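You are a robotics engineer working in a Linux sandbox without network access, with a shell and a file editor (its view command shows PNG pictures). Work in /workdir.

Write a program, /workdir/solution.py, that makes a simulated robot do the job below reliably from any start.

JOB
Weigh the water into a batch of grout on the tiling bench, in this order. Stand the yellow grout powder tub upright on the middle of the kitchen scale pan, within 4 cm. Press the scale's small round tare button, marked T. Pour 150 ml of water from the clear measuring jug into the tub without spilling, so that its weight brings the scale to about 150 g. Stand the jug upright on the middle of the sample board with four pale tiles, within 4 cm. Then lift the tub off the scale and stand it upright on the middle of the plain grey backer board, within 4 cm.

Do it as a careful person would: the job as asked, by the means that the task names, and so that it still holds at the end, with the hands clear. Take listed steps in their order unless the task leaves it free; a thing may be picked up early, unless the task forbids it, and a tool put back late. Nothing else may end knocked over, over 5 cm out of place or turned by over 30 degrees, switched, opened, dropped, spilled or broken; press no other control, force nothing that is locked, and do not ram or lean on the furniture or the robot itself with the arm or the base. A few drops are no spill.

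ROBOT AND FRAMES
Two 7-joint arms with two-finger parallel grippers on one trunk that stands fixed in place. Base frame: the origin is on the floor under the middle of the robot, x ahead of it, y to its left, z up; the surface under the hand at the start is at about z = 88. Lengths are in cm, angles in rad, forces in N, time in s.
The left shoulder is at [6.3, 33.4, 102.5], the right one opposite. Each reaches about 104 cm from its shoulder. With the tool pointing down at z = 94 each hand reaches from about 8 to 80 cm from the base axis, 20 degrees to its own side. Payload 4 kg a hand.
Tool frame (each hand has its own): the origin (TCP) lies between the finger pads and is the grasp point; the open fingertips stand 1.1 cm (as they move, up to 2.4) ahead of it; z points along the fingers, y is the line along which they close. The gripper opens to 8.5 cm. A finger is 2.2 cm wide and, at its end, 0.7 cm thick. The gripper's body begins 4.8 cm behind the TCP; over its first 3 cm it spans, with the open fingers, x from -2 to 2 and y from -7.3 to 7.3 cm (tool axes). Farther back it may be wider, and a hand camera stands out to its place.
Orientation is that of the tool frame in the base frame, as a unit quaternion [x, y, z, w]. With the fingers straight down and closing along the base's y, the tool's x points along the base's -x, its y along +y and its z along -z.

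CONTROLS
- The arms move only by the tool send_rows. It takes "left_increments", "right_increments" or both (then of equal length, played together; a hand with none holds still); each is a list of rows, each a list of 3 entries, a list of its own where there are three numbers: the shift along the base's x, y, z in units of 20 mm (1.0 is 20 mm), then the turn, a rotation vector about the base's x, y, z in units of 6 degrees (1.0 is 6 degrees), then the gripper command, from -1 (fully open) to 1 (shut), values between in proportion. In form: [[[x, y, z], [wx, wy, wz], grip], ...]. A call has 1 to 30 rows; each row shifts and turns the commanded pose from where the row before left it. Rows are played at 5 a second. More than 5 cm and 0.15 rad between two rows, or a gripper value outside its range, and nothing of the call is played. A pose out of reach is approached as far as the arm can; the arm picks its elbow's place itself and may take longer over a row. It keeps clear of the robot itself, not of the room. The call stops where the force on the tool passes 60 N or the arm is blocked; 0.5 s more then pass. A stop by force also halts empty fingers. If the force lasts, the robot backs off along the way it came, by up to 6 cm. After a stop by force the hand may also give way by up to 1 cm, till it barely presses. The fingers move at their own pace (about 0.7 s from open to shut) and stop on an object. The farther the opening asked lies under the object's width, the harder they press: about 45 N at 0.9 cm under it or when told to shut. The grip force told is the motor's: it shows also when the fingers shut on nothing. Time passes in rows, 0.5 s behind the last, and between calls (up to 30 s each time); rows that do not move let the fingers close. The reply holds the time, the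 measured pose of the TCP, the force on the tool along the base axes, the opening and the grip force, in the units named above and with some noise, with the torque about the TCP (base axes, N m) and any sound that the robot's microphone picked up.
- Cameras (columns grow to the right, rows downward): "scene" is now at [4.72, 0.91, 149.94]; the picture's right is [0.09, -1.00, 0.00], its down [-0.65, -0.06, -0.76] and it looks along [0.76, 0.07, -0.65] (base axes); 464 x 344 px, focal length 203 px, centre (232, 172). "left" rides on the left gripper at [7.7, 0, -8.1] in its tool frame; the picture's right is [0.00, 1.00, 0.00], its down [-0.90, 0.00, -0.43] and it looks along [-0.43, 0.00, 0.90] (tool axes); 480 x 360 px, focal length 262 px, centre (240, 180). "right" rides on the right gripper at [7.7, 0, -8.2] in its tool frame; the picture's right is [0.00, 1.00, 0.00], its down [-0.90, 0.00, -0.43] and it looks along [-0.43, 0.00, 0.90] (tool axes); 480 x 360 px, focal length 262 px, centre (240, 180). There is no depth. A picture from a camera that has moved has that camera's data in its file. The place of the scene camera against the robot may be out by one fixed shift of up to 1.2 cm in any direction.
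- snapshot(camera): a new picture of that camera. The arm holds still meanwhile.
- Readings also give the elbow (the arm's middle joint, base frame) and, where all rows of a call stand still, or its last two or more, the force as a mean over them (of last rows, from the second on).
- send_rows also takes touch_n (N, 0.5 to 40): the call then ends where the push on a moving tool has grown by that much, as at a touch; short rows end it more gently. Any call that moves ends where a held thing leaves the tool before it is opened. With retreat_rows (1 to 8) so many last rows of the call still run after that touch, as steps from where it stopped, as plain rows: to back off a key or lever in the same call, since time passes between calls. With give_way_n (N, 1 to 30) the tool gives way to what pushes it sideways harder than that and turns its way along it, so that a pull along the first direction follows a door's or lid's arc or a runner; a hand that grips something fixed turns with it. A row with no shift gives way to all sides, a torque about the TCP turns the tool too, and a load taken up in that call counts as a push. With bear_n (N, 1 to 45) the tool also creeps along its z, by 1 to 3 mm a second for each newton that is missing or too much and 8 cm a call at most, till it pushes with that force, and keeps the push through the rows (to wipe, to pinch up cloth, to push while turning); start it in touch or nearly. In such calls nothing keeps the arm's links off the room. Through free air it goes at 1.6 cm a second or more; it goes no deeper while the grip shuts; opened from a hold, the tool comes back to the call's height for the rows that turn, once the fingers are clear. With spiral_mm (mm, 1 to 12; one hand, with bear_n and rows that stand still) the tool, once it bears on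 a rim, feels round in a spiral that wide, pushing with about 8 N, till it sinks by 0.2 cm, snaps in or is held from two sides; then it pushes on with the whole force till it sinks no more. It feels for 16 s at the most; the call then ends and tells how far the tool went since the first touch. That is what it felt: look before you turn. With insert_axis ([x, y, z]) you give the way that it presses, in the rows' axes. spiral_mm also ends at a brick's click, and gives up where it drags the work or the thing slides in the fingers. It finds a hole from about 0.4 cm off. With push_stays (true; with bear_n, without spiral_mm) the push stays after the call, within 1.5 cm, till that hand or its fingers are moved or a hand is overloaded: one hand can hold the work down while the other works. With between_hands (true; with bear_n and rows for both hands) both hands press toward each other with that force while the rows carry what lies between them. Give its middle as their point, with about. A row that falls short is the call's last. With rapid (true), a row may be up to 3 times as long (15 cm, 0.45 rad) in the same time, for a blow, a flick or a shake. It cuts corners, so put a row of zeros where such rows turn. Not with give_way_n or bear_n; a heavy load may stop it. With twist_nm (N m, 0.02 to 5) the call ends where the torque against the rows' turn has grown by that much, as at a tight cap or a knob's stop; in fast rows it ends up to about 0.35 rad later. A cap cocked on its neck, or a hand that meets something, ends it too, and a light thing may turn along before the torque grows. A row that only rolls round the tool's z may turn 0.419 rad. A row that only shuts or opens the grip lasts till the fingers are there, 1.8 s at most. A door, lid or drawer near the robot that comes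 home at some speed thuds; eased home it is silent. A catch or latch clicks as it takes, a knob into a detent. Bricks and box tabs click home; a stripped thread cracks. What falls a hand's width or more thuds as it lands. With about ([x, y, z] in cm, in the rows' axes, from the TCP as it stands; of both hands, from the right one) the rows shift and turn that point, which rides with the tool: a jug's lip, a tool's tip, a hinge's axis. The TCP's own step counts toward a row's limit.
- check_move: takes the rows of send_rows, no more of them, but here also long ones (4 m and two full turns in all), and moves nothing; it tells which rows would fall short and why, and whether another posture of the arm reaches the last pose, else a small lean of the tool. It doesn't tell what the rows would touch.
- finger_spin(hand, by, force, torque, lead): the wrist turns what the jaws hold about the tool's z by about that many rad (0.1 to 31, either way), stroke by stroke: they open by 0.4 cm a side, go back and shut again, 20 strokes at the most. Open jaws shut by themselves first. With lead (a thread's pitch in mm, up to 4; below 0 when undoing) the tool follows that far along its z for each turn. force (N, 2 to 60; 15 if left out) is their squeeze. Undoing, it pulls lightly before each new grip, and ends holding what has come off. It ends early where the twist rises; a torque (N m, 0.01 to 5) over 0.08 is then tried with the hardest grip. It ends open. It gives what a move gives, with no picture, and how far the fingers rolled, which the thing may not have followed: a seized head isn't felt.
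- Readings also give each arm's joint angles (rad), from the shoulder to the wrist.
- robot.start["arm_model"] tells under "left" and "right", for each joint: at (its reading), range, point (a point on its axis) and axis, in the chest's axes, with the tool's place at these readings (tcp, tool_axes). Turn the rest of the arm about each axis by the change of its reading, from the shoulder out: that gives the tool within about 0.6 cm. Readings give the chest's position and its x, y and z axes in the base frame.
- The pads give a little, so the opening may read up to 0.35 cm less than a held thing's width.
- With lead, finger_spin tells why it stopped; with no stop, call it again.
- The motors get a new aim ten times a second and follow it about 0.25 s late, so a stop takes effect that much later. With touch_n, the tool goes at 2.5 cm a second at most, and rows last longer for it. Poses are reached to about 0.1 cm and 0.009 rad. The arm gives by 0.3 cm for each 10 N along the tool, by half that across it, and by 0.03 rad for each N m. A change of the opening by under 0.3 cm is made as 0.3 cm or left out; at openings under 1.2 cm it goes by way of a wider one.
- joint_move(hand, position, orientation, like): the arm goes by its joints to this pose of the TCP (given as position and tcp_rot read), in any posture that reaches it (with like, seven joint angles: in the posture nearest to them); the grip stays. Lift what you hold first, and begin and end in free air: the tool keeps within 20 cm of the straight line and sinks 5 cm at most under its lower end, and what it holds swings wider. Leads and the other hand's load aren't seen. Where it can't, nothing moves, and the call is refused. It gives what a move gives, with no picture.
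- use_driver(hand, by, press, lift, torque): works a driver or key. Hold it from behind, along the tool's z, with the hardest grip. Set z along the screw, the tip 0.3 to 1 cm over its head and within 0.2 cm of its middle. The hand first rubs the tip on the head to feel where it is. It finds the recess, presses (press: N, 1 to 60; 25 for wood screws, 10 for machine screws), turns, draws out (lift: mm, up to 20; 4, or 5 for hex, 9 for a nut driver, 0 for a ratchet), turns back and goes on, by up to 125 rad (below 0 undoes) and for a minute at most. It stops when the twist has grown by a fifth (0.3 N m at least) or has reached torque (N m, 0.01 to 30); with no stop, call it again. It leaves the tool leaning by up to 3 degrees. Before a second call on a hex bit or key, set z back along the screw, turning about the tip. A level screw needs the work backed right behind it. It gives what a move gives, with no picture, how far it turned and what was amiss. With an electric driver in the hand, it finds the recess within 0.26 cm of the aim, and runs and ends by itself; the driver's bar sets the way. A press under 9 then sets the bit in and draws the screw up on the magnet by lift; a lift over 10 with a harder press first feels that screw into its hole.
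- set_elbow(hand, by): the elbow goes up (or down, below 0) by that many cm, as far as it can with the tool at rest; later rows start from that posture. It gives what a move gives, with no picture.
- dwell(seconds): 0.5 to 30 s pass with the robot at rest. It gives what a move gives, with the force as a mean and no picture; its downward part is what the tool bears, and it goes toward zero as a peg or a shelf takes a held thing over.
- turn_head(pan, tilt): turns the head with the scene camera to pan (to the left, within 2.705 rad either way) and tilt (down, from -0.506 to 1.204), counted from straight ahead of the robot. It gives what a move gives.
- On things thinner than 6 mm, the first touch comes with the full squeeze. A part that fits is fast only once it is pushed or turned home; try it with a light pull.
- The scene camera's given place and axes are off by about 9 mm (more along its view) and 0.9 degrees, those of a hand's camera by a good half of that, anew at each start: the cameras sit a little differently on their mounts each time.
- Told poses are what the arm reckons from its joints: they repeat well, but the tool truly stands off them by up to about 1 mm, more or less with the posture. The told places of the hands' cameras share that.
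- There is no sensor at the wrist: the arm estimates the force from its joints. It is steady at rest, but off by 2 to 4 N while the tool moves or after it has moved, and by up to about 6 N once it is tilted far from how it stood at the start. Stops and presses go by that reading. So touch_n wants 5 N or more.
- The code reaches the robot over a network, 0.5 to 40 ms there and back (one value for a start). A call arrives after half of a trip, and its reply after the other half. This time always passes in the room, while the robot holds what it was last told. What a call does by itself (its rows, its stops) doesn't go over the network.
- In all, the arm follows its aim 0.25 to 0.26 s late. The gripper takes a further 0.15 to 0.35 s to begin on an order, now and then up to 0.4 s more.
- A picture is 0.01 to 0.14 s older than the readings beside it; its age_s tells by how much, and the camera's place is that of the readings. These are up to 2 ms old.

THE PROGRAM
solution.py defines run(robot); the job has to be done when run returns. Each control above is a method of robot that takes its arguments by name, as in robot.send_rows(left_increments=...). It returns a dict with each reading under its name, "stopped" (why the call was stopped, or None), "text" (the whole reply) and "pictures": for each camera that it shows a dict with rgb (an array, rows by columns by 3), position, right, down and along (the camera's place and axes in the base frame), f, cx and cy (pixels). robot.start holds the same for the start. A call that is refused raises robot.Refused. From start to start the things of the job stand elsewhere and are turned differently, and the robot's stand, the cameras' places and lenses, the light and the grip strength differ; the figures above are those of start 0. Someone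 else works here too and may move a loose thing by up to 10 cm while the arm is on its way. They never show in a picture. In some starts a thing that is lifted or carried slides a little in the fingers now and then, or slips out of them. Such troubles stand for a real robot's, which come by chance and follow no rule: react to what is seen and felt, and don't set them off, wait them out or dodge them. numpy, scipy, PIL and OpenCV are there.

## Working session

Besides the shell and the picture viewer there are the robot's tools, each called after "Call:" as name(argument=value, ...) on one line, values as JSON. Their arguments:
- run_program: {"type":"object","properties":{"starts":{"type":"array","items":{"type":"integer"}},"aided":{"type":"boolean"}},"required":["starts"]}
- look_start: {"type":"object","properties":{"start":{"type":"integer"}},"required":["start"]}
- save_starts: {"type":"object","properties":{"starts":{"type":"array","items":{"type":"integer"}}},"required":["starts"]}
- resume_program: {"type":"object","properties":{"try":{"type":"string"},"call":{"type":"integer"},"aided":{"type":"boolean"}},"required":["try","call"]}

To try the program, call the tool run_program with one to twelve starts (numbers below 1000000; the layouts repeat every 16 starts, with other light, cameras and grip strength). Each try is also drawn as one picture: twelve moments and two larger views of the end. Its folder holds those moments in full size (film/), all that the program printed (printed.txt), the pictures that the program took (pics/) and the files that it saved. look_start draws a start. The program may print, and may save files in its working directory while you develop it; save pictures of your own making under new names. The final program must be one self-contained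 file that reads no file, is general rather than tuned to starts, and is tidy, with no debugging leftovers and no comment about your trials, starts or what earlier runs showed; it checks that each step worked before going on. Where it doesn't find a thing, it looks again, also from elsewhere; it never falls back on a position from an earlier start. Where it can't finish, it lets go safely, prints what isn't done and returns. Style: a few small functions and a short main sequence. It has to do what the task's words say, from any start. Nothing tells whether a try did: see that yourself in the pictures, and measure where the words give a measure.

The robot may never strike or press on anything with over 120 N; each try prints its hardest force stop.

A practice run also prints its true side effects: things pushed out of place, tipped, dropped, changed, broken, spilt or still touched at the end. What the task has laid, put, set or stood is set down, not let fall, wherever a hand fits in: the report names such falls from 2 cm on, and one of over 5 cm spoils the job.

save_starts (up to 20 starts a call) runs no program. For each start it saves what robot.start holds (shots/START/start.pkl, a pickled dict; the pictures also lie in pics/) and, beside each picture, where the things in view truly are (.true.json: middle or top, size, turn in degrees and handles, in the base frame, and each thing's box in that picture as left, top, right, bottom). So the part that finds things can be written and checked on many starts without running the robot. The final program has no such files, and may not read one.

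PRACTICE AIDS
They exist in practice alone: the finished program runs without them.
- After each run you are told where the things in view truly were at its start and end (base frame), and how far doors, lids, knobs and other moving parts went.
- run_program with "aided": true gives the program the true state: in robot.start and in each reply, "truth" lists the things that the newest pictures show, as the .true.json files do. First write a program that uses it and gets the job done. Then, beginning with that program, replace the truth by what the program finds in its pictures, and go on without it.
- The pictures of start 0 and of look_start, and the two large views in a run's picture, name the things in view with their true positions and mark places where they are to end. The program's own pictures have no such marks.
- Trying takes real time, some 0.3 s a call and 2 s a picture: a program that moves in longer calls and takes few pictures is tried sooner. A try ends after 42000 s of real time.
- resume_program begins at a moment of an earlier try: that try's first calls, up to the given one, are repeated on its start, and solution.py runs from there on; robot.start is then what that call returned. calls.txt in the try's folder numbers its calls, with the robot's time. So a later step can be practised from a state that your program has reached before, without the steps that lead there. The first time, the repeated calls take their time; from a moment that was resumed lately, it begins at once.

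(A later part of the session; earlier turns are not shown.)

View /workdir/dev/m.png

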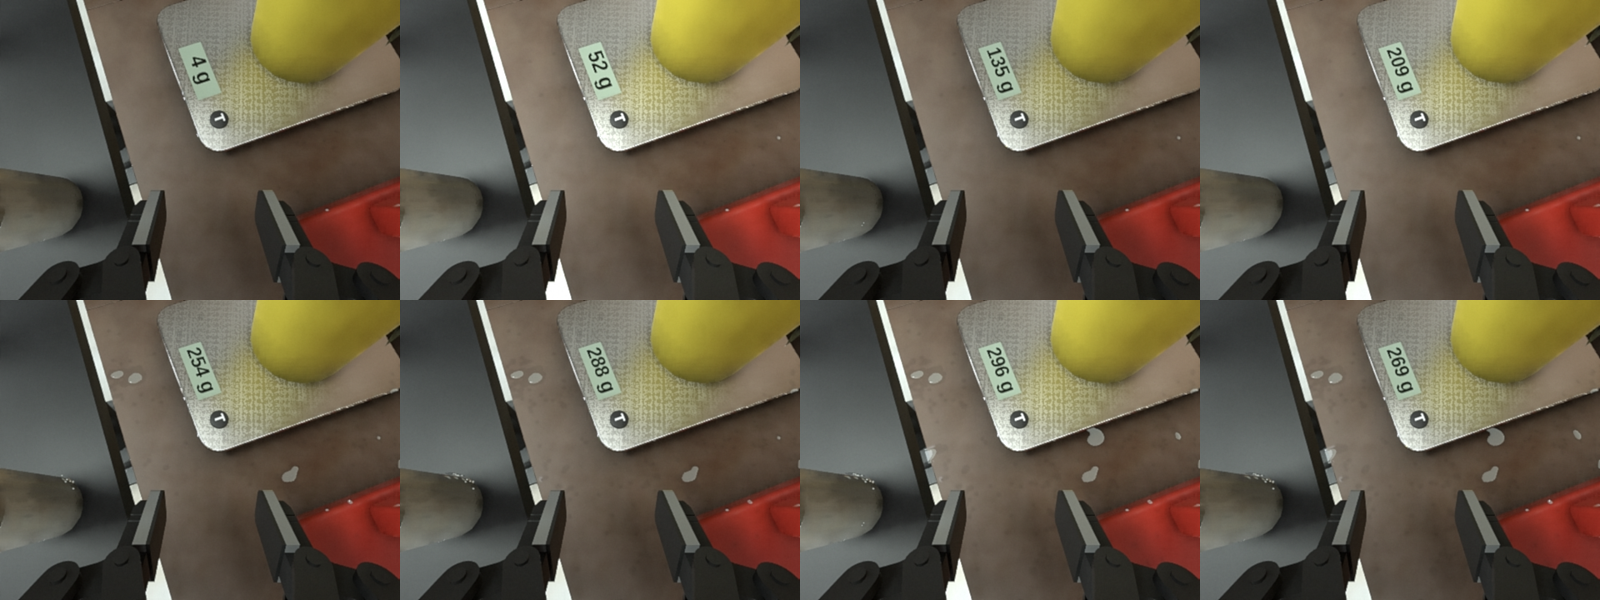

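```bash
cd /workdir && ls -la src dev runs && cat src/00_head.py
```

```text
dev:
total 10724
drwxr-xr-x 2 agent agent    4096 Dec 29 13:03 .
drwxr-xr-x 8 agent agent    4096 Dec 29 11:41 ..
-rw-r--r-- 1 agent agent    1284 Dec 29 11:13 e1.py
-rw-r--r-- 1 agent agent    1023 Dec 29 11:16 e2.py
-rw-r--r-- 1 agent agent    1808 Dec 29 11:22 e3.py
-rw-r--r-- 1 agent agent     718 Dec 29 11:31 e4.py
-rw-r--r-- 1 agent agent    4386 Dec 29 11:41 e5.py
-rw-r--r-- 1 agent agent     511 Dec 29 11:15 g1.py
-rw-r--r-- 1 agent agent    1066 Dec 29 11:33 g2.py
-rw-r--r-- 1 agent agent     759 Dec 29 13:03 g3.py
-rw-r--r-- 1 agent agent     844 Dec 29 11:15 geo.py
-rw-r--r-- 1 agent agent     581 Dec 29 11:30 k1.py
-rw-r--r-- 1 agent agent    2027 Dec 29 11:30 kin.py
-rw-r--r-- 1 agent agent    2602 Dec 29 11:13 lib0.py
-rw-r--r-- 1 agent agent 1162656 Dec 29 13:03 m.png
-rw-r--r-- 1 agent agent     568 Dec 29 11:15 mont.py
-rw-r--r-- 1 agent agent    1548 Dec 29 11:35 off.py
-rw-r--r-- 1 agent agent     900 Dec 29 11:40 p1.py
-rw-r--r-- 1 agent agent    1041 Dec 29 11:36 p2.py
-rw-r--r-- 1 agent agent    1648 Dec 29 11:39 p3.py
-rw-r--r-- 1 agent agent 2331119 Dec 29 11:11 scene0.png
-rw-r--r-- 1 agent agent 2547791 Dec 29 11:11 scene1.png
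-rw-r--r-- 1 agent agent 2461516 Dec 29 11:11 scene2.png
-rw-r--r-- 1 agent agent 2381380 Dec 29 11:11 scene3.png
-rw-r--r-- 1 agent agent     933 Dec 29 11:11 tab.py

runs:
total 28
drwxr-xr-x 7 agent agent 4096 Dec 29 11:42 .
drwxr-xr-x 8 agent agent 4096 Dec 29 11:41 ..
drwxr-xr-x 4 agent agent 4096 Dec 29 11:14 002_start13
drwxr-xr-x 4 agent agent 4096 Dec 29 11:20 003_start9
drwxr-xr-x 4 agent agent 4096 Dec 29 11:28 004_start9
drwxr-xr-x 4 agent agent 4096 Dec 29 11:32 005_start3
drwxr-xr-x 4 agent agent 4096 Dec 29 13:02 006_start13

src:
total 40
drwxr-xr-x 2 agent agent  4096 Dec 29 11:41 .
drwxr-xr-x 8 agent agent  4096 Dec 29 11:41 ..
-rw-r--r-- 1 agent agent  1913 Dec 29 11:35 00_head.py
-rw-r--r-- 1 agent agent 17359 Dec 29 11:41 20_plan.py
-rw-r--r-- 1 agent agent  4504 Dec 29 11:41 30_bot.py
"""Weigh 150 g of water into the grout tub. Lengths are in cm, yaw and pitch in degrees."""
from types import SimpleNamespace

import cv2
import numpy as np
from scipy.optimize import minimize
from scipy.spatial.transform import Rotation

BENCH = 88.0
PAN_TOP, BUTTON_TOP, TILES_TOP, BACKER_TOP = 89.8, 90.1, 90.0, 89.2
SHELF_UNDER, SHELF_TOP = 117.3, 119.5
TUB_HEIGHT, TUB_RIM, TUB_FOOT = 12.0, 5.85, 4.6
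JUG_HEIGHT, JUG_RIM, JUG_FOOT, JUG_LIP, JUG_BAR = 14.5, 5.7, 4.5, 7.3, 9.4
DISPLAY_AT, BUTTON_AT = (-10.4, 0.2), (-10.4, -5.5)  # from the middle of the pan
WATER = 150
HANDS = {"left": 1, "right": -1}


class Trouble(Exception):
    """A step could not be done."""


def turned(yaw, pitch=0.0):
    """Rotation matrices for a yaw about z after a pitch about y; takes arrays too."""
    angles = np.stack(np.broadcast_arrays(yaw, pitch), -1)
    matrices = Rotation.from_euler("ZY", angles.reshape(-1, 2), degrees=True).as_matrix()
    return matrices.reshape(*angles.shape[:-1], 3, 3)


def tool_frame(yaw, lean, flipped=False):
    """The tool leaning from straight down toward a yaw, with its camera on top unless flipped."""
    sign = np.where(flipped, -1.0, 1.0)
    return turned(yaw, -np.asarray(lean)) * np.stack([sign, -sign, -np.ones_like(sign)], -1)[..., None, :]


def vector(*parts):
    return np.stack(np.broadcast_arrays(*parts), -1).astype(float)


def rotate(R, v):
    return (R @ np.asarray(v, float)[..., None])[..., 0]


def placed(pose, points, z=0.0):
    """Points given in the axes of a thing at pose (x, y, yaw), in the base frame."""
    points = np.asarray(points, float)
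    if points.shape[-1] == 2:
        points = vector(points[..., 0], points[..., 1], 0)
    return points @ turned(pose[2]).T + [pose[0], pose[1], z]


def wrapped(angle, period=360):
    return (angle + period / 2) % period - period / 2


def bearing(v):
    return np.degrees(np.arctan2(v[1], v[0]))
```

```bash
cd /workdir && cat src/20_plan.py
```

```text
# ---------------------------------------------------------------- planning

# Balls (x, y, z, radius) that cover the hand, in the tool frame, and what it carries.
HAND_BALLS = np.array([[0, 0, 0.5, 1.7], [0, 2, -3, 2.3], [0, -2, -3, 2.3], [0, 3.8, -7.5, 2.9], [0, -3.8, -7.5, 2.9],
                       [0, 0, -12, 4.2], [0, 0, -17, 4.7], [0, 0, -22.5, 4.8],
                       [8.3, 0, -9.5, 2.3], [5.5, 2.5, -17, 3], [5.5, -2.5, -17, 3]])
TUB_BALLS = np.array([[0, 0, 5, 5.3], [0, 0, 9.5, 6]])
JUG_BALLS = np.array([[-JUG_LIP, 0, -10, 5], [-JUG_LIP, 0, -3.5, 5.8], [-1.5, 0, -1, 1.7]])
CAMERA_AT, CAMERA_ALONG = np.array([7.7, 0, -8.1]), np.array([-0.428, 0, 0.904])


class Arm:
    """Kinematics of one arm, for many postures at once."""

    def __init__(self, start, hand):
        model = start["arm_model"][hand]
        chest, axes = np.array(start["chest position"]), np.array(start["chest axes"])
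        self.side = HANDS[hand]
        self.at, self.limits = np.array(model["at"]), np.array(model["range"]).T
        self.axis = np.array(model["axis"]) @ axes
        self.axis /= np.linalg.norm(self.axis, axis=1, keepdims=True)
        self.point = chest + np.array([*model["point"], model["tcp"]]) @ axes
        self.tool = Rotation.from_matrix((np.array(model["tool_axes"]) @ axes).T).as_matrix()

    def forward(self, q):
        """The points of the joints and the TCP, the joints' axes and the tool's rotation."""
        R = np.broadcast_to(np.eye(3), (len(q), 3, 3))
        points, axes = [np.broadcast_to(self.point[0], (len(q), 3))], []
        for j, K in enumerate(np.cross(np.eye(3), self.axis[:, None])):
            angle = (q[:, j] - self.at[j])[:, None, None]
            axes.append(R @ self.axis[j])
            R = R @ (np.eye(3) + np.sin(angle) * K + (1 - np.cos(angle)) * (K @ K))
            points.append(points[-1] + R @ (self.point[j + 1] - self.point[j]))
        return np.stack(points, 1), np.stack(axes, 1), R @ self.tool

    def follow(self, q, p, R, steps):
        """Move postures toward tool poses, elbow up; returns them and how far they fall short."""
        for _ in range(steps):
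            points, axes, tool = self.forward(q)
            twist = Rotation.from_matrix(R @ tool.transpose(0, 2, 1)).as_rotvec()
            error = np.hstack([(p - points[:, 7]) / 30, twist])
            size = np.linalg.norm(error, axis=1, keepdims=True)
            J = np.concatenate([np.cross(axes, points[:, 7:] - points[:, :7]) / 30, axes], 2)
            Jt = J.transpose(0, 2, 1)
            rise = np.cross(axes, points[:, 3:4] - points[:, :7])[..., 2] * (np.arange(7) < 3) / 150
            wanted = error / np.maximum(1, size / 0.5) - rotate(Jt, rise)
            q = q + rise + (J @ np.linalg.solve(Jt @ J + 1e-3 * np.eye(6), wanted[..., None]))[..., 0]
        return q, size[:, 0]

    def posture(self, p, R, other_wrist):
        """Elbow-up postures for tool poses, with either of the wrist's two solutions."""
        reach = p - 28 * R[:, :, 2] - self.point[1]
        q = vector(-self.side * np.arctan2(reach[:, 1], reach[:, 0]), 0.3, 0, 1.6, 0, 0.8, 0)
        q, short = self.follow(q, p, R, 25)
        swap = (q[:, 5] < 0) != other_wrist
        q[swap] = q[swap] * [1, 1, 1, 1, 1, -1, 1] + [0, 0, 0, 0, np.pi, 0, np.pi]
        return wrapped(q, 2 * np.pi), short

    def balls(self, q):
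        """Balls that cover the arm and its hand."""
        points, _, R = self.forward(q)
        shoulder, elbow, wrist = points[:, 1], points[:, 3], points[:, 5]
        arm = [(shoulder + (elbow - shoulder) * t, r) for t, r in ((0, 7), (0.33, 5.5), (0.66, 5.5), (1, 7.5))]
        arm += [(elbow + (wrist - elbow) * t, r) for t, r in ((0.35, 5), (0.68, 5), (1, 6.3))]
        arm = np.stack([vector(*centre.T, r) for centre, r in arm], 1)
        return np.concatenate([arm, carried(HAND_BALLS, points[:, 7], R)], 1)

    def slack(self, q):
        """How far postures stay from the ends of the joints and from a stretched elbow."""
        return np.minimum(np.minimum(q - self.limits[0], self.limits[1] - q).min(-1), q[..., 3] - 0.25)


def carried(balls, p, R):
    centres = p[..., None, :] + balls[:, :3] @ np.swapaxes(R, -1, -2)
    return np.concatenate([centres, np.broadcast_to(balls[:, 3:], (*centres.shape[:-1], 1))], -1)


def block(x, y, z, radius=0.0):
    """An obstacle: a box over the given ranges, widened sideways by a radius."""
    return np.array([np.mean(x), np.mean(y), np.mean(z), np.ptp(x) / 2, np.ptp(y) / 2, np.ptp(z) / 2, radius])


def clearance(balls, blocks, others=()):
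    """The least gap of each set of balls to the blocks and to other balls."""
    x, y, z, r = np.moveaxis(balls.astype(np.float32), -1, 0).copy()
    gap = np.full(x.shape, 50, np.float32)
    for cx, cy, cz, hx, hy, hz, radius in np.array(blocks, np.float32).reshape(-1, 7):
        side = np.sqrt(np.maximum(abs(x - cx) - hx, 0) ** 2 + np.maximum(abs(y - cy) - hy, 0) ** 2) - radius
        gap = np.minimum(gap, np.sqrt(np.maximum(side, 0) ** 2 + np.maximum(abs(z - cz) - hz, 0) ** 2))
    for cx, cy, cz, radius in np.array(others, np.float32).reshape(-1, 4):
        gap = np.minimum(gap, np.sqrt((x - cx) ** 2 + (y - cy) ** 2 + (z - cz) ** 2) - radius)
    return (gap - r).min(-1)


def obstacles(seen, without=None):
    """The room and the things on the bench as blocks."""
    (sx, sy), (cx, cy) = seen["shelf"][:2], seen["cutter"][:2]
    blocks = [block((0, 150), (-150, 150), (0, BENCH)), block(0, 0, (0, 140), 6), block(0, 0, (138, 165), 11),
              block((sx + 17, 150), (-150, 150), (0, 200)),
              block((sx - 2, 150), (-150, sy + 2), (SHELF_UNDER, 200)),
              block((sx + 9, 150), (-150, sy + 2), (109, 200)),
              block((cx - 10, cx + 10), (-150, cy), (0, 91)), block((cx - 6, cx + 6), (-150, cy - 1.5), (0, 102)),
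              block((cx - 2, cx + 2), (-150, cy - 10), (0, 109.5), 2), block((cx, cx + 22), (-150, cy - 15), (0, 108))]
    if without != "tub":
        blocks.append(block(*seen["tub"][:2], (0, seen["tub_foot"] + TUB_HEIGHT), 6))
    if without != "jug":
        for along, radius in ((0, 5.8), (5, 2.5), (-8.5, 1.8)):
            blocks.append(block(*placed(seen["jug"], (along, 0))[:2], (0, seen["jug_foot"] + JUG_HEIGHT), radius))
    return blocks


def between(keys, step, turn):
    """Fill in a path of keys (x, y, z, yaw, pitch) along its last axis but one; also gives each one's place in it."""
    change = np.diff(keys, axis=-2)
    need = np.maximum(np.linalg.norm(change[..., :3], axis=-1) / step, np.linalg.norm(change[..., 3:], axis=-1) / turn)
    counts = np.ceil(need.reshape(-1, need.shape[-1]).max(0) + 1e-6).astype(int)
    legs = np.repeat(np.arange(len(counts)), counts)
    part = np.concatenate([np.arange(1, n + 1) / n for n in counts])
    return keys[..., legs, :] + change[..., legs, :] * part[:, None], legs + part


def tool_poses(keys, offset, frame):
    """Tool poses for keys of a point that rides with the tool; offset and frame give the tool in that point's axes."""
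    R = turned(keys[..., 3], keys[..., 4])
    return keys[..., :3] + rotate(R, offset), R @ frame


def rate_paths(bot, hand, way, seen, thing):
    """Rate many ways of one hand by their clearance and the slack left in the joints."""
    arm, count = bot.arms[hand], len(way.keys)
    others = bot.balls(bot.other(hand))
    q, short = arm.posture(*tool_poses(way.keys[:, 0], way.offset, way.frame), way.other_wrist)
    first, slack = q, arm.slack(q)
    swing = bot.joints(hand) + (q - bot.joints(hand))[:, None] * np.linspace(0.2, 1, 7)[:, None]
    gap = clearance(arm.balls(swing.reshape(-1, 7)), obstacles(seen), others).reshape(count, -1).min(1) - 1.5
    keys, places = between(way.keys, 7, 18)
    p, R = tool_poses(keys, way.offset[:, None], way.frame[:, None])
    blocks, postures, travel = obstacles(seen, thing), [], 0
    for k, place in enumerate(places):
        before = q
        q, error = arm.follow(q, p[:, k], R[:, k], 3)
        postures.append(q)
        travel = travel + abs(q - before).sum(1)
        short, slack = np.maximum(short, error), np.minimum(slack, arm.slack(q))
        gap = np.minimum(gap, clearance(arm.balls(q), blocks, others))
        if any(low <= place <= high for low, high in way.loaded):
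            load = carried(way.load, keys[:, k, :3], turned(keys[:, k, 3], keys[:, k, 4]))
            gap = np.minimum(gap, clearance(load, blocks[1:], others))
    safety = np.minimum(np.minimum(gap, slack * 15), (0.03 - short) * 250)
    score = np.minimum(safety, 4) + 0.1 * np.minimum(gap, 8) + np.minimum(slack, 0.5) - 0.04 * travel - way.cost
    return [SimpleNamespace(hand=hand, score=score[i], safety=safety[i], posture=first[i], keys=way.keys[i],
                            offset=way.offset[i], frame=way.frame[i], places=places,
                            postures=np.array([each[i] for each in postures])) for i in range(count)]


def search(bot, propose, seen, thing=None, hands=HANDS, count=400):
    """Safe plans, best first. propose(hand, dice) makes ways out of rows of numbers from 0 to 1."""
    found = []
    for hand in hands:
        dice = bot.random.random((count, 10))
        for spread in (0.15, 0.08, 0.04, 0):
            plans = rate_paths(bot, hand, propose(hand, dice.T), seen, thing)
            for plan, thrown in zip(plans, dice):
                plan.propose, plan.dice = propose, thrown
            found += [plan for plan in plans if plan.safety > 0.3]
            best = np.argsort([-plan.score for plan in plans])[:count // 25]
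            dice = np.repeat(dice[best], 10, 0)
            dice = np.clip(dice + bot.random.normal(0, spread, dice.shape), 0, 1)
    return sorted(found, key=lambda plan: -plan.score)


def refresh(plan):
    """Lay a plan's keys out anew for where things were last seen."""
    plan.keys = plan.propose(plan.hand, plan.dice[:, None]).keys[0]


def span(die, low, high):
    return low + (high - low) * die


def outward(hand, place):
    """The yaw from a shoulder toward a place."""
    return bearing([place[0] - 6.3, place[1] - 33.4 * HANDS[hand]])


def stack_keys(*keys):
    return np.stack(np.broadcast_arrays(*keys), 1)


def shifted(key, shift):
    return key + np.concatenate([shift, np.zeros((*np.shape(shift)[:-1], 2))], -1)


def halfway(a, b, die_x, die_y):
    return shifted((a + b) / 2, 25 * vector(2 * die_x - 1, 2 * die_y - 1, 0) ** 3)


def tub_ways(seen, onto, top):
    """Pinch the tub's wall at the side of its rim and carry it low to a goal. The keys are of its foot."""
    def propose(hand, dice):
        goal = seen[onto]
        lean, side, flipped = span(dice[0], 35, 58), np.where(dice[1] < 0.5, 1, -1), dice[2] < 0.3
        frame = tool_frame(0, lean, flipped)
        offset = vector(-0.4, side * 5.6, TUB_HEIGHT - np.interp(lean, [35, 58], [1.2, 0.4]))
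        yaw_from = outward(hand, seen["tub"]) + span(dice[3], -100, 100)
        yaw_to = outward(hand, goal) + span(dice[4], -100, 100)
        pick, put = vector(*seen["tub"][:2], seen["tub_foot"], yaw_from, 0), vector(*goal[:2], top, yaw_to, 0)
        lifted, over = vector(*seen["tub"][:2], 92.5, yaw_from, 0), vector(*goal[:2], top + 1.8, yaw_to, 0)
        back_from, back_to = (rotate(turned(yaw), [-1, 0, 0]) for yaw in (yaw_from, yaw_to))
        keys = stack_keys(shifted(pick, 9 * back_from + [0, 0, 12]), shifted(pick, 2 * back_from + [0, 0, 5]), pick,
                          lifted, halfway(lifted, lifted * [0, 0, 1, 0, 0] + over * [1, 1, 0, 1, 0], *dice[5:7]),
                          over, put, shifted(put, 2 * back_to + [0, 0, 3.5]), shifted(put, 14 * back_to + [0, 0, 5]))
        keys[:, 4, 3] = (yaw_from + yaw_to) / 2
        detour = np.linalg.norm(np.diff(keys[:, 3:6, :2], axis=1), axis=2).sum(1)
        return SimpleNamespace(keys=keys, offset=offset, frame=frame, other_wrist=dice[7] < 0.5, load=TUB_BALLS,
                               loaded=[(3.3, 5)], cost=0.02 * detour + 0.3 * flipped)
    return propose


POUR_PATH = np.array([[0, -9, 5.2], [30, -3.5, 5], [45, -2.2, 4.4], [55, -1.8, 3.4], [65, -1.8, 2.9], [100, -1.8, 2.6]])


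def pour_key(tub, yaw, pitch):
    """The key of the jug's lip at a pitch; POUR_PATH holds pitch, reach from the tub's axis, height over its rim."""
    ahead, up = (np.interp(pitch, POUR_PATH[:, 0], column) for column in POUR_PATH.T[1:])
    lip = rotate(turned(yaw), vector(ahead, 0, up)) + [tub[0], tub[1], PAN_TOP + TUB_HEIGHT]
    return vector(*np.moveaxis(lip, -1, 0), yaw, pitch)


def standing_key(place, foot, yaw):
    """The key of the jug's lip when the jug stands upright at a place."""
    lip = rotate(turned(yaw), [JUG_LIP, 0, JUG_HEIGHT]) + [place[0], place[1], foot]
    return vector(*np.moveaxis(lip, -1, 0), yaw, 0)


def jug_ways(seen, pouring, any_yaw=False):
    """Take the handle's upright bar from the side, pour if asked, and go to the tiles. The keys are of the lip."""
    def propose(hand, dice):
        lean, side = span(dice[0], 58, 80), np.where(dice[1] < 0.5, 90, -90)
        frame = tool_frame(side, lean)
        offset = [-JUG_LIP - JUG_BAR, 0, 9.3 - JUG_HEIGHT] - 0.9 * frame[:, :, 2]
        start = outward(hand, seen["jug"])
        yaw_from = start - side + (span(dice[9], -90, 90) if any_yaw else wrapped(seen["jug"][2] + side - start))
        yaw_pour = np.where(side > 0, span(dice[2], -180, -130), span(dice[2], -40, -8))
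        yaw_to = outward(hand, seen["tiles"]) + span(dice[3], -110, 60) - side
        pick, put = standing_key(seen["jug"], seen["jug_foot"], yaw_from), standing_key(seen["tiles"], TILES_TOP, yaw_to)
        lifted, over = standing_key(seen["jug"], 92.5, yaw_from), standing_key(seen["tiles"], 92.5, yaw_to)
        back_from, back_to = (-rotate(turned(yaw), frame[:, :, 2]) for yaw in (yaw_from, yaw_to))
        if pouring:
            ready = pour_key(seen["tub"], yaw_pour, 0)
            tilts = [pour_key(seen["tub"], yaw_pour, pitch) for pitch in (45, 85, 45)]
            middle = [halfway(lifted, ready, *dice[4:6]), ready, *tilts, ready, halfway(ready, over, *dice[6:8])]
        else:
            middle = [halfway(lifted, over, *dice[4:6])]
        keys = stack_keys(shifted(pick, 12 * back_from + [0, 0, 8]), shifted(pick, 6 * back_from), pick, lifted,
                          *middle, over, put, shifted(put, 6 * back_to), shifted(put, 10 * back_to + [0, 0, 9]))
        detour = np.linalg.norm(np.diff(keys[:, 3:-3, :2], axis=1), axis=2).sum(1)
        loaded = [(3.3, 4.7), (9.3, 11)] if pouring else [(3.3, 5)]
        return SimpleNamespace(keys=keys, offset=offset, frame=frame, other_wrist=dice[8] < 0.5, load=JUG_BALLS,
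                               loaded=loaded, cost=0.015 * detour + 0.01 * abs(wrapped(yaw_from - seen["jug"][2])))
    return propose


def turn_ways(seen, yaw):
    """Pinch the handle from above and turn the jug where it stands. The keys are of its foot."""
    def propose(hand, dice):
        frame = tool_frame(0, span(dice[0], 0, 20), dice[1] < 0.5)
        turn = wrapped(yaw - seen["jug"][2])
        turn = np.where(dice[2] < 0.7, turn, turn - 360 * np.sign(turn))
        pick, put = (vector(*seen["jug"][:2], seen["jug_foot"], seen["jug"][2] + part * turn, 0) for part in (0, 1))
        up = np.array([0, 0, 1.0])
        keys = stack_keys(shifted(pick, 17 * up), shifted(pick, 8 * up), pick, put, shifted(put, 13 * up))
        return SimpleNamespace(keys=keys, offset=vector(-9.0, 0, np.full(len(turn), 11.3)), frame=frame,
                               other_wrist=dice[3] < 0.3, loaded=[], cost=0.005 * abs(turn))
    return propose


def button_ways(seen):
    """Come down on the tare button with shut fingers. The keys are of the fingertips' lowest edge."""
    def propose(hand, dice):
        button = placed(seen["scale"], BUTTON_AT, BUTTON_TOP)
        lean, flipped = span(dice[0], 8, 22), dice[1] < 0.5
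        yaw = seen["scale"][2] + span(dice[2], -70, 110)
        frame = tool_frame(0, lean, flipped)
        offset = -2.4 * frame[:, :, 2] + rotate(turned(0, -lean), [0.8, 0, 0])
        on, back = vector(*button, yaw, 0), -rotate(turned(yaw), frame[:, :, 2])
        keys = stack_keys(shifted(on, 17 * back), shifted(on, 4 * back), shifted(on, np.array([0, 0, 1.5])))
        return SimpleNamespace(keys=keys, offset=offset, frame=frame, other_wrist=dice[3] < 0.5, loaded=[], cost=0.02 * lean)
    return propose


def watch_ways(seen):
    """Look at the display from the right, clear of the room that pouring takes. The keys are of the camera."""
    def propose(hand, dice):
        yaw, lean, distance = span(dice[0], 55, 110), span(dice[1], 32, 48), span(dice[2], 23, 36)
        camera = placed(seen["scale"], DISPLAY_AT, PAN_TOP) - tool_frame(yaw, lean)[:, :, 2] * distance[:, None]
        flipped = dice[3] < 0.3
        frame = tool_frame(span(dice[4], -20, 20), lean + np.where(flipped, -1, 1) * span(dice[5], 5, 22), flipped)
        key = vector(*camera.T, yaw, 0)
        keys = stack_keys(shifted(key, np.array([0, 0, 8.0])), key)
        inward = (key[:, :3] + rotate(turned(yaw) @ frame, [0, 0, 2] - CAMERA_AT))[:, 1] - (seen["scale"][1] - 12)
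        return SimpleNamespace(keys=keys, offset=-frame @ CAMERA_AT, frame=frame, other_wrist=dice[6] < 0.5, loaded=[],
                               cost=0.1 * distance + 0.5 * np.maximum(inward, 0))
    return propose
```

```bash
cd /workdir && cat src/30_bot.py && cat dev/e5.py && cat dev/off.py dev/geo.py dev/mont.py
```

```text
# ---------------------------------------------------------------- moving

class Bot:
    """The robot together with its latest readings."""

    def __init__(self, robot):
        self.robot, self.last = robot, dict(robot.start)
        self.arms = {hand: Arm(robot.start, hand) for hand in HANDS}
        self.grip = dict.fromkeys(HANDS, -1.0)
        self.random = np.random.default_rng(0)

    def call(self, control, **arguments):
        self.last.update(getattr(self.robot, control)(**arguments))
        return self.last["stopped"]

    def other(self, hand):
        return "left" if hand == "right" else "right"

    def joints(self, hand):
        return np.array(self.last[hand + "_joint angles"])

    def balls(self, hand):
        return self.arms[hand].balls(self.joints(hand)[None])[0]

    def pose(self, hand):
        return np.array(self.last[hand + "_position"]), Rotation.from_quat(self.last[hand + "_tcp_rot"]).as_matrix()

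    def rows(self, hand, p, R, split=True):
        """Rows that lead from where the tool is through the given poses."""
        rows, (p0, R0) = [], self.pose(hand)
        for p1, R1 in zip(p, R):
            shift, turn = p1 - p0, Rotation.from_matrix(R1 @ R0.T).as_rotvec()
            n = 1 + split * int(max(np.linalg.norm(shift) / 4.8, np.linalg.norm(turn) / 0.145))
            rows += [[(shift / n / 2).tolist(), (np.degrees(turn) / n / 6).tolist(), self.grip[hand]]] * n
            p0, R0 = p1, R1
        return rows

    def play(self, hand, rows, **options):
        """Send rows; returns why they were stopped, or None."""
        for first in range(0, len(rows), 30):
            stopped = self.call("send_rows", **{hand + "_increments": rows[first:first + 30]}, **options)
            if stopped:
                return stopped
        return None

    def shift(self, hand, by, **options):
        p, R = self.pose(hand)
        return self.play(hand, self.rows(hand, [p + by], [R]), **options)

    def fingers(self, hand, opening):
        """Drive the fingers to an opening in cm; returns the opening they reach."""
        self.grip[hand] = 1 - opening / 4.25
        self.play(hand, [[[0, 0, 0], [0, 0, 0], self.grip[hand]]])
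        return self.last[hand + "_opening"]

    def swing(self, hand, p, R, posture):
        """Go to a pose by the joints; returns whether the arm got there."""
        try:
            stopped = self.call("joint_move", hand=hand, position=p.tolist(),
                                orientation=Rotation.from_matrix(R).as_quat().tolist(), like=posture.tolist())
        except self.robot.Refused:
            return False
        return not stopped

    def look(self, camera):
        self.call("snapshot", camera=camera)
        return self.last["pictures"][camera]


def go(bot, plan, first, last, step=3.0, turn=6.0, **options):
    """Follow a plan from one key to another; returns why it was stopped, or None."""
    keys, _ = between(plan.keys[first:last + 1], step, turn)
    return bot.play(plan.hand, bot.rows(plan.hand, *tool_poses(keys, plan.offset, plan.frame)), **options)


def reachable(bot, plan):
    keys = np.repeat(plan.keys, 2, 0)
    rows = bot.rows(plan.hand, *tool_poses((keys[1:-1] + keys[2:]) / 2, plan.offset, plan.frame), split=False)
    return "fall short" not in bot.robot.check_move(**{plan.hand + "_increments": rows})["text"]


def begin(bot, plans, what):
    """Bring a hand to the start of the best plan that the robot confirms it can follow."""
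    tried = []
    for plan in plans:
        if len(tried) < 8 and all(plan.hand != old.hand or abs(plan.dice - old.dice).max() > 0.15 for old in tried):
            if tried and plan.hand != tried[-1].hand:
                park(bot, tried[-1].hand)
            tried.append(plan)
            if bot.swing(plan.hand, *tool_poses(plan.keys[0], plan.offset, plan.frame), plan.posture) and reachable(bot, plan):
                return plan
    raise Trouble(f"found no safe way to {what}")


def park(bot, hand):
    """Put a hand up at its own side, out of the way and out of the head's view."""
    p, R = np.array([36, 58 * HANDS[hand], 126.0]), tool_frame(25 * HANDS[hand], 25)
    now = bot.pose(hand)[0]
    if np.linalg.norm(now - p) < 1:
        return
    if now[2] < 116:
        bot.shift(hand, [min(0, 52 - now[0]), 0, 0])
        bot.shift(hand, [0, 0, 116 - now[2]])
    if not bot.swing(hand, p, R, bot.arms[hand].posture(p[None], R[None], False)[0][0]):
        bot.play(hand, bot.rows(hand, [p], [R]))


import pickle
np.set_printoptions(precision=1,suppress=True,linewidth=170)
def tr(bot,n): return next((t for t in bot.last['truth'] if t['name']==n),None)
def spot(bot,seen,cam):
    bot.look(cam)
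    for k,n in dict(tub='grout powder tub',jug='measuring jug',scale='kitchen scale pan',tiles='tiled sample board',backer='backer board',cutter='tile snapper carriage').items():
        t=tr(bot,n)
        if not t: continue
        c=t.get('centre',t.get('top')); a=np.radians(t.get('yaw',0))
        if k=='jug': seen[k]=np.array([c[0]-1.35*np.cos(a),c[1]-1.35*np.sin(a),wrapped(t['yaw']+180)])
        elif k=='cutter': seen[k]=np.array([c[0],c[1]+10,0]); seen['shelf']=np.array([c[0]+22.4,c[1]+25.5,0])
        else: seen[k]=np.array([c[0],c[1],0.])
def st(bot,h,tag,n=None):
    r=bot.last; t=n and (bot.look(h) is None or tr(bot,n))
    print(tag,f"t{r['time']:.0f}",h[0],r['stopped'] or '','Fz',r[h+'_wrist_force'][2],'op',r[h+'_opening'],r[h+'_grasp_force'],(t['centre'],t['yaw'],t['tilt']) if t else '')
def move_tub(bot,seen,onto,top):
    n='grout powder tub'
    plan=begin(bot,search(bot,tub_ways(seen,onto,top),seen,'tub'),'tub'); h=plan.hand
    bot.fingers(h,3.6); spot(bot,seen,h); refresh(plan); go(bot,plan,0,1); spot(bot,seen,h); refresh(plan); go(bot,plan,1,2,1.2); bot.fingers(h,0)
    go(bot,plan,2,3,0.8); st(bot,h,'lift',n); s=go(bot,plan,3,5,2,5); st(bot,h,'over',n); bot.look('scene')
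    s=go(bot,plan,5,6,0.4,touch_n=12); st(bot,h,'put'); bot.fingers(h,3.2); go(bot,plan,6,8,2); st(bot,h,'left',n)
    seen['tub_foot']=top; spot(bot,seen,h); park(bot,h); spot(bot,seen,'scene')
def run(robot):
    bot=Bot(robot); seen=dict(tub_foot=88.,jug_foot=88.)
    for h in HANDS: park(bot,h)
    bot.call('turn_head',pan=-0.3,tilt=0.85); spot(bot,seen,'scene')
    bot.call('turn_head',pan=0,tilt=0.85); spot(bot,seen,'scene')
    move_tub(bot,seen,'scale',PAN_TOP)
    h='right'
    plan=begin(bot,search(bot,button_ways(seen),seen,hands=[h]),'tare'); bot.look(h); bot.fingers(h,0); bot.look(h); go(bot,plan,0,2); bot.look(h)
    bot.shift(h,[0,0,-1]); bot.play(h,[[[0,0,-0.075],[0,0,0],1]]*8,touch_n=10); st(bot,h,'press'); print(bot.pose(h)[0]-plan.keys[2,:3]-rotate(turned(plan.keys[2,3]),plan.offset)); bot.look(h)
    p,R=bot.pose(h); bot.shift(h,[0,0,3]); bot.shift(h,-14*R[:,2]); bot.fingers(h,8.5); bot.look(h)
    plans=search(bot,jug_ways(seen,True),seen,'jug',['left'])
    if not plans or plans[0].safety<1.5:
        park(bot,h); yaw=search(bot,jug_ways(seen,True,True),seen,'jug',['left'])[0].keys[2,3]
        plan=begin(bot,search(bot,turn_ways(seen,yaw),seen,'jug'),'turn'); h=plan.hand
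        bot.fingers(h,6); spot(bot,seen,h); refresh(plan); go(bot,plan,0,1); bot.look(h); go(bot,plan,1,2,1.5); bot.fingers(h,0); go(bot,plan,2,3,2,4); st(bot,h,f'turned {yaw+180:.0f}','measuring jug')
        bot.fingers(h,5); go(bot,plan,3,4); spot(bot,seen,h); park(bot,h)
    w=begin(bot,search(bot,watch_ways(seen),seen,hands=['right']),'watch'); go(bot,w,0,1); spot(bot,seen,'right')
    n='measuring jug'; h='left'
    plan=begin(bot,search(bot,jug_ways(seen,True),seen,'jug',[h]),'pour')
    spot(bot,seen,h); bot.fingers(h,2.8); refresh(plan); go(bot,plan,0,1); spot(bot,seen,h); refresh(plan); go(bot,plan,1,2,1); bot.look(h); bot.fingers(h,0)
    go(bot,plan,2,3,0.8); st(bot,h,'lift',n); go(bot,plan,3,5,2,5); st(bot,h,'ready',n); bot.look('right')
    yaw=plan.keys[5,3]
    def tilt(a,b,rate):
        ks=pour_key(seen['tub'],yaw,np.linspace(a,b,int(np.ceil(abs(b-a)/rate))+1)[1:]); return bot.play(h,bot.rows(h,*tool_poses(ks,plan.offset,plan.frame)))
    tilt(0,50,3); st(bot,h,'50',n); log=[]
    for a in np.arange(50,74,1.5):
        tilt(a,a+1.5,1.5)
        for k in range(3):
            pic=bot.look('right'); R0=bot.pose(h)[1]@plan.frame.T; t=tr(bot,n)
            log.append((bot.last['time'],a+1.5,np.degrees(np.arctan2(-R0[2,0],R0[2,2])),t and t['tilt'],pic))
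            if k<2: bot.call('dwell',seconds=1.0)
    pickle.dump((log,seen),open('log.pkl','wb')); bot.look(h); bot.look('scene')
    tilt(74,0,4); st(bot,h,'back',n); bot.look('right'); go(bot,plan,9,11,2,5); st(bot,h,'over',n); go(bot,plan,11,12,0.4,touch_n=10); st(bot,h,'put'); bot.fingers(h,2.8); go(bot,plan,12,14,1.5); st(bot,h,'left',n)
    seen['jug_foot']=TILES_TOP; park(bot,h); park(bot,'right'); spot(bot,seen,'scene')
    move_tub(bot,seen,'backer',BACKER_TOP)
import sys,json,pickle,time,glob
for f in sorted(glob.glob('src/*.py')): exec(compile(open(f).read(),f,'exec'))
np.set_printoptions(precision=2,suppress=True,linewidth=170)
def true_things(s):
    T={}
    for c in ('scene','left','right'):
        for t in json.load(open(f'shots/{s}/pics/000_{c}.true.json'))['things']: T[t['name']]=t
    return T
CUT={0:(59.6,-48),5:(49.6,-58),8:(49.6,-48),10:(49.6,-58),15:(49.6,-48)}
def true_seen(s):
    T=true_things(s%16); j=T['measuring jug']; a=np.radians(j['yaw'])
    c=T['tile snapper carriage']['centre'][:2] if 'tile snapper carriage' in T else CUT[s%16]
    return dict(tub=np.array([*T['grout powder tub']['centre'][:2],0]),tub_foot=88.,jug_foot=88.,
      jug=np.array([j['centre'][0]-1.35*np.cos(a),j['centre'][1]-1.35*np.sin(a),wrapped(j['yaw']+180)]),
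      scale=np.array([*T['kitchen scale pan']['top'][:2],0]),tiles=np.array([*T['tiled sample board']['centre'][:2],T['tiled sample board']['yaw']]),
      backer=np.array([*T['backer board']['centre'][:2],T['backer board']['yaw']]),cutter=np.array([c[0],c[1]+10,0]),shelf=np.array([c[0]+22.4,c[1]+25.5,0]))
class Fake:
    def __init__(s,st):
        s.arms={h:Arm(st,h) for h in HANDS}; s.random=np.random.default_rng(0)
        s.q={h:s.arms[h].posture(np.array([[36,58*HANDS[h],126.]]),tool_frame(np.array([25.*HANDS[h]]),np.array([25.])),np.array([False]))[0][0] for h in HANDS}
    def joints(s,h): return s.q[h]
    def other(s,h): return 'left' if h=='right' else 'right'
    def balls(s,h): return s.arms[h].balls(s.q[h][None])[0]
import numpy as np, cv2, pickle
def L(f): return pickle.load(open(f,'rb'))['pic']
def proj(p,P):
    d=np.asarray(P,float)-p['position']; z=d@p['along']
    return np.stack([p['cx']+p['f']*(d@p['right'])/z,p['cy']+p['f']*(d@p['down'])/z],-1)
def plane(p,o,u,v,ur,vr,s):
    U,V=np.meshgrid(np.arange(ur[0],ur[1],1/s),np.arange(vr[1],vr[0],-1/s))
    P=np.asarray(o)+U[...,None]*np.asarray(u)+V[...,None]*np.asarray(v)
    m=(proj(p,P)-0.5).astype(np.float32)
    im=cv2.remap(p['rgb'],m[...,0],m[...,1],cv2.INTER_CUBIC)
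    im=np.clip((im.astype(float)-50)*2.2,0,255).astype(np.uint8)
    for a in range(int(np.ceil(ur[0])),int(ur[1])+1):
        for b in range(int(np.ceil(vr[0])),int(vr[1])+1):
            cv2.circle(im,(int((a-ur[0])*s),int((vr[1]-b)*s)),2 if a%5==0 and b%5==0 else 1,(255,0,0) if (a or b) else (0,255,0),-1)
    return im
import sys,pickle
from PIL import Image, ImageDraw
def load(f):
    if f.endswith('.pkl'): return Image.fromarray(pickle.load(open(f,'rb'))['pic']['rgb'])
    return Image.open(f).convert('RGB')
out,cols,sc=sys.argv[1],int(sys.argv[2]),float(sys.argv[3]); fs=sys.argv[4:]
W,H=int(480*sc),int(360*sc)
im=Image.new('RGB',(W*cols,H*((len(fs)+cols-1)//cols)))
for i,f in enumerate(fs):
    a=load(f); a=a.resize((int(a.width*sc),int(a.height*sc)),Image.BICUBIC); ImageDraw.Draw(a).text((3,3),f[-34:],fill=(255,255,0))
    im.paste(a,((i%cols)*W,(i//cols)*H))
im.save(out)
```

```bash
cd /workdir && ls runs/006_start13/pics/*.png | tr '\n' ' ' | sed 's#runs/006_start13/pics/##g' && python dev/mont.py dev/m.png 2 1.6 runs/006_start13/pics/202_left.png runs/006_start13/pics/203_scene.png runs/006_start13/pics/201_right.png runs/006_start13/pics/110_right.png 2>&1 | tail -1
```

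```text
000_left.png 000_right.png 000_scene.png 006_scene.png 008_scene.png 013_left.png 015_left.png 020_left.png 022_left.png 023_scene.png 028_left.png 029_left.png 034_scene.png 038_right.png 040_right.png 042_right.png 046_right.png 050_right.png 060_right.png 062_right.png 068_right.png 071_right.png 080_right.png 084_left.png 087_left.png 089_left.png 093_left.png 095_left.png 096_right.png 099_left.png 101_right.png 103_right.png 105_right.png 107_right.png 109_right.png 112_right.png 114_right.png 116_right.png 118_right.png 120_right.png 122_right.png 124_right.png 127_right.png 129_right.png 131_right.png 133_right.png 135_right.png 137_right.png 139_right.png 142_right.png 144_right.png 146_right.png 148_right.png 150_right.png 152_right.png 154_right.png 157_right.png 159_right.png 161_right.png 163_right.png 165_right.png 167_right.png 169_right.png 171_right.png 174_right.png 176_right.png 178_right.png 180_right.png 182_right.png 184_right.png 186_right.png 188_right.png 191_right.png 193_right.png 195_right.png 197_right.png 199_right.png 201_right.png 202_left.png 203_scene.png 205_left.png 206_right.png 208_left.png 213_left.png 221_scene.png 225_left.png 227_left.png 232_left.png 234_left.png 235_scene.png 239_left.png 240_left.png 245_scene.png FileNotFoundError: [Errno 2] No such file or directory: 'runs/006_start13/pics/110_right.png'
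```

```bash
cd /workdir && P=runs/006_start13/pics; python dev/mont.py dev/m.png 2 1.6 $P/202_left.png $P/203_scene.png $P/201_right.png $P/099_left.png
```

```text
(no output)
```

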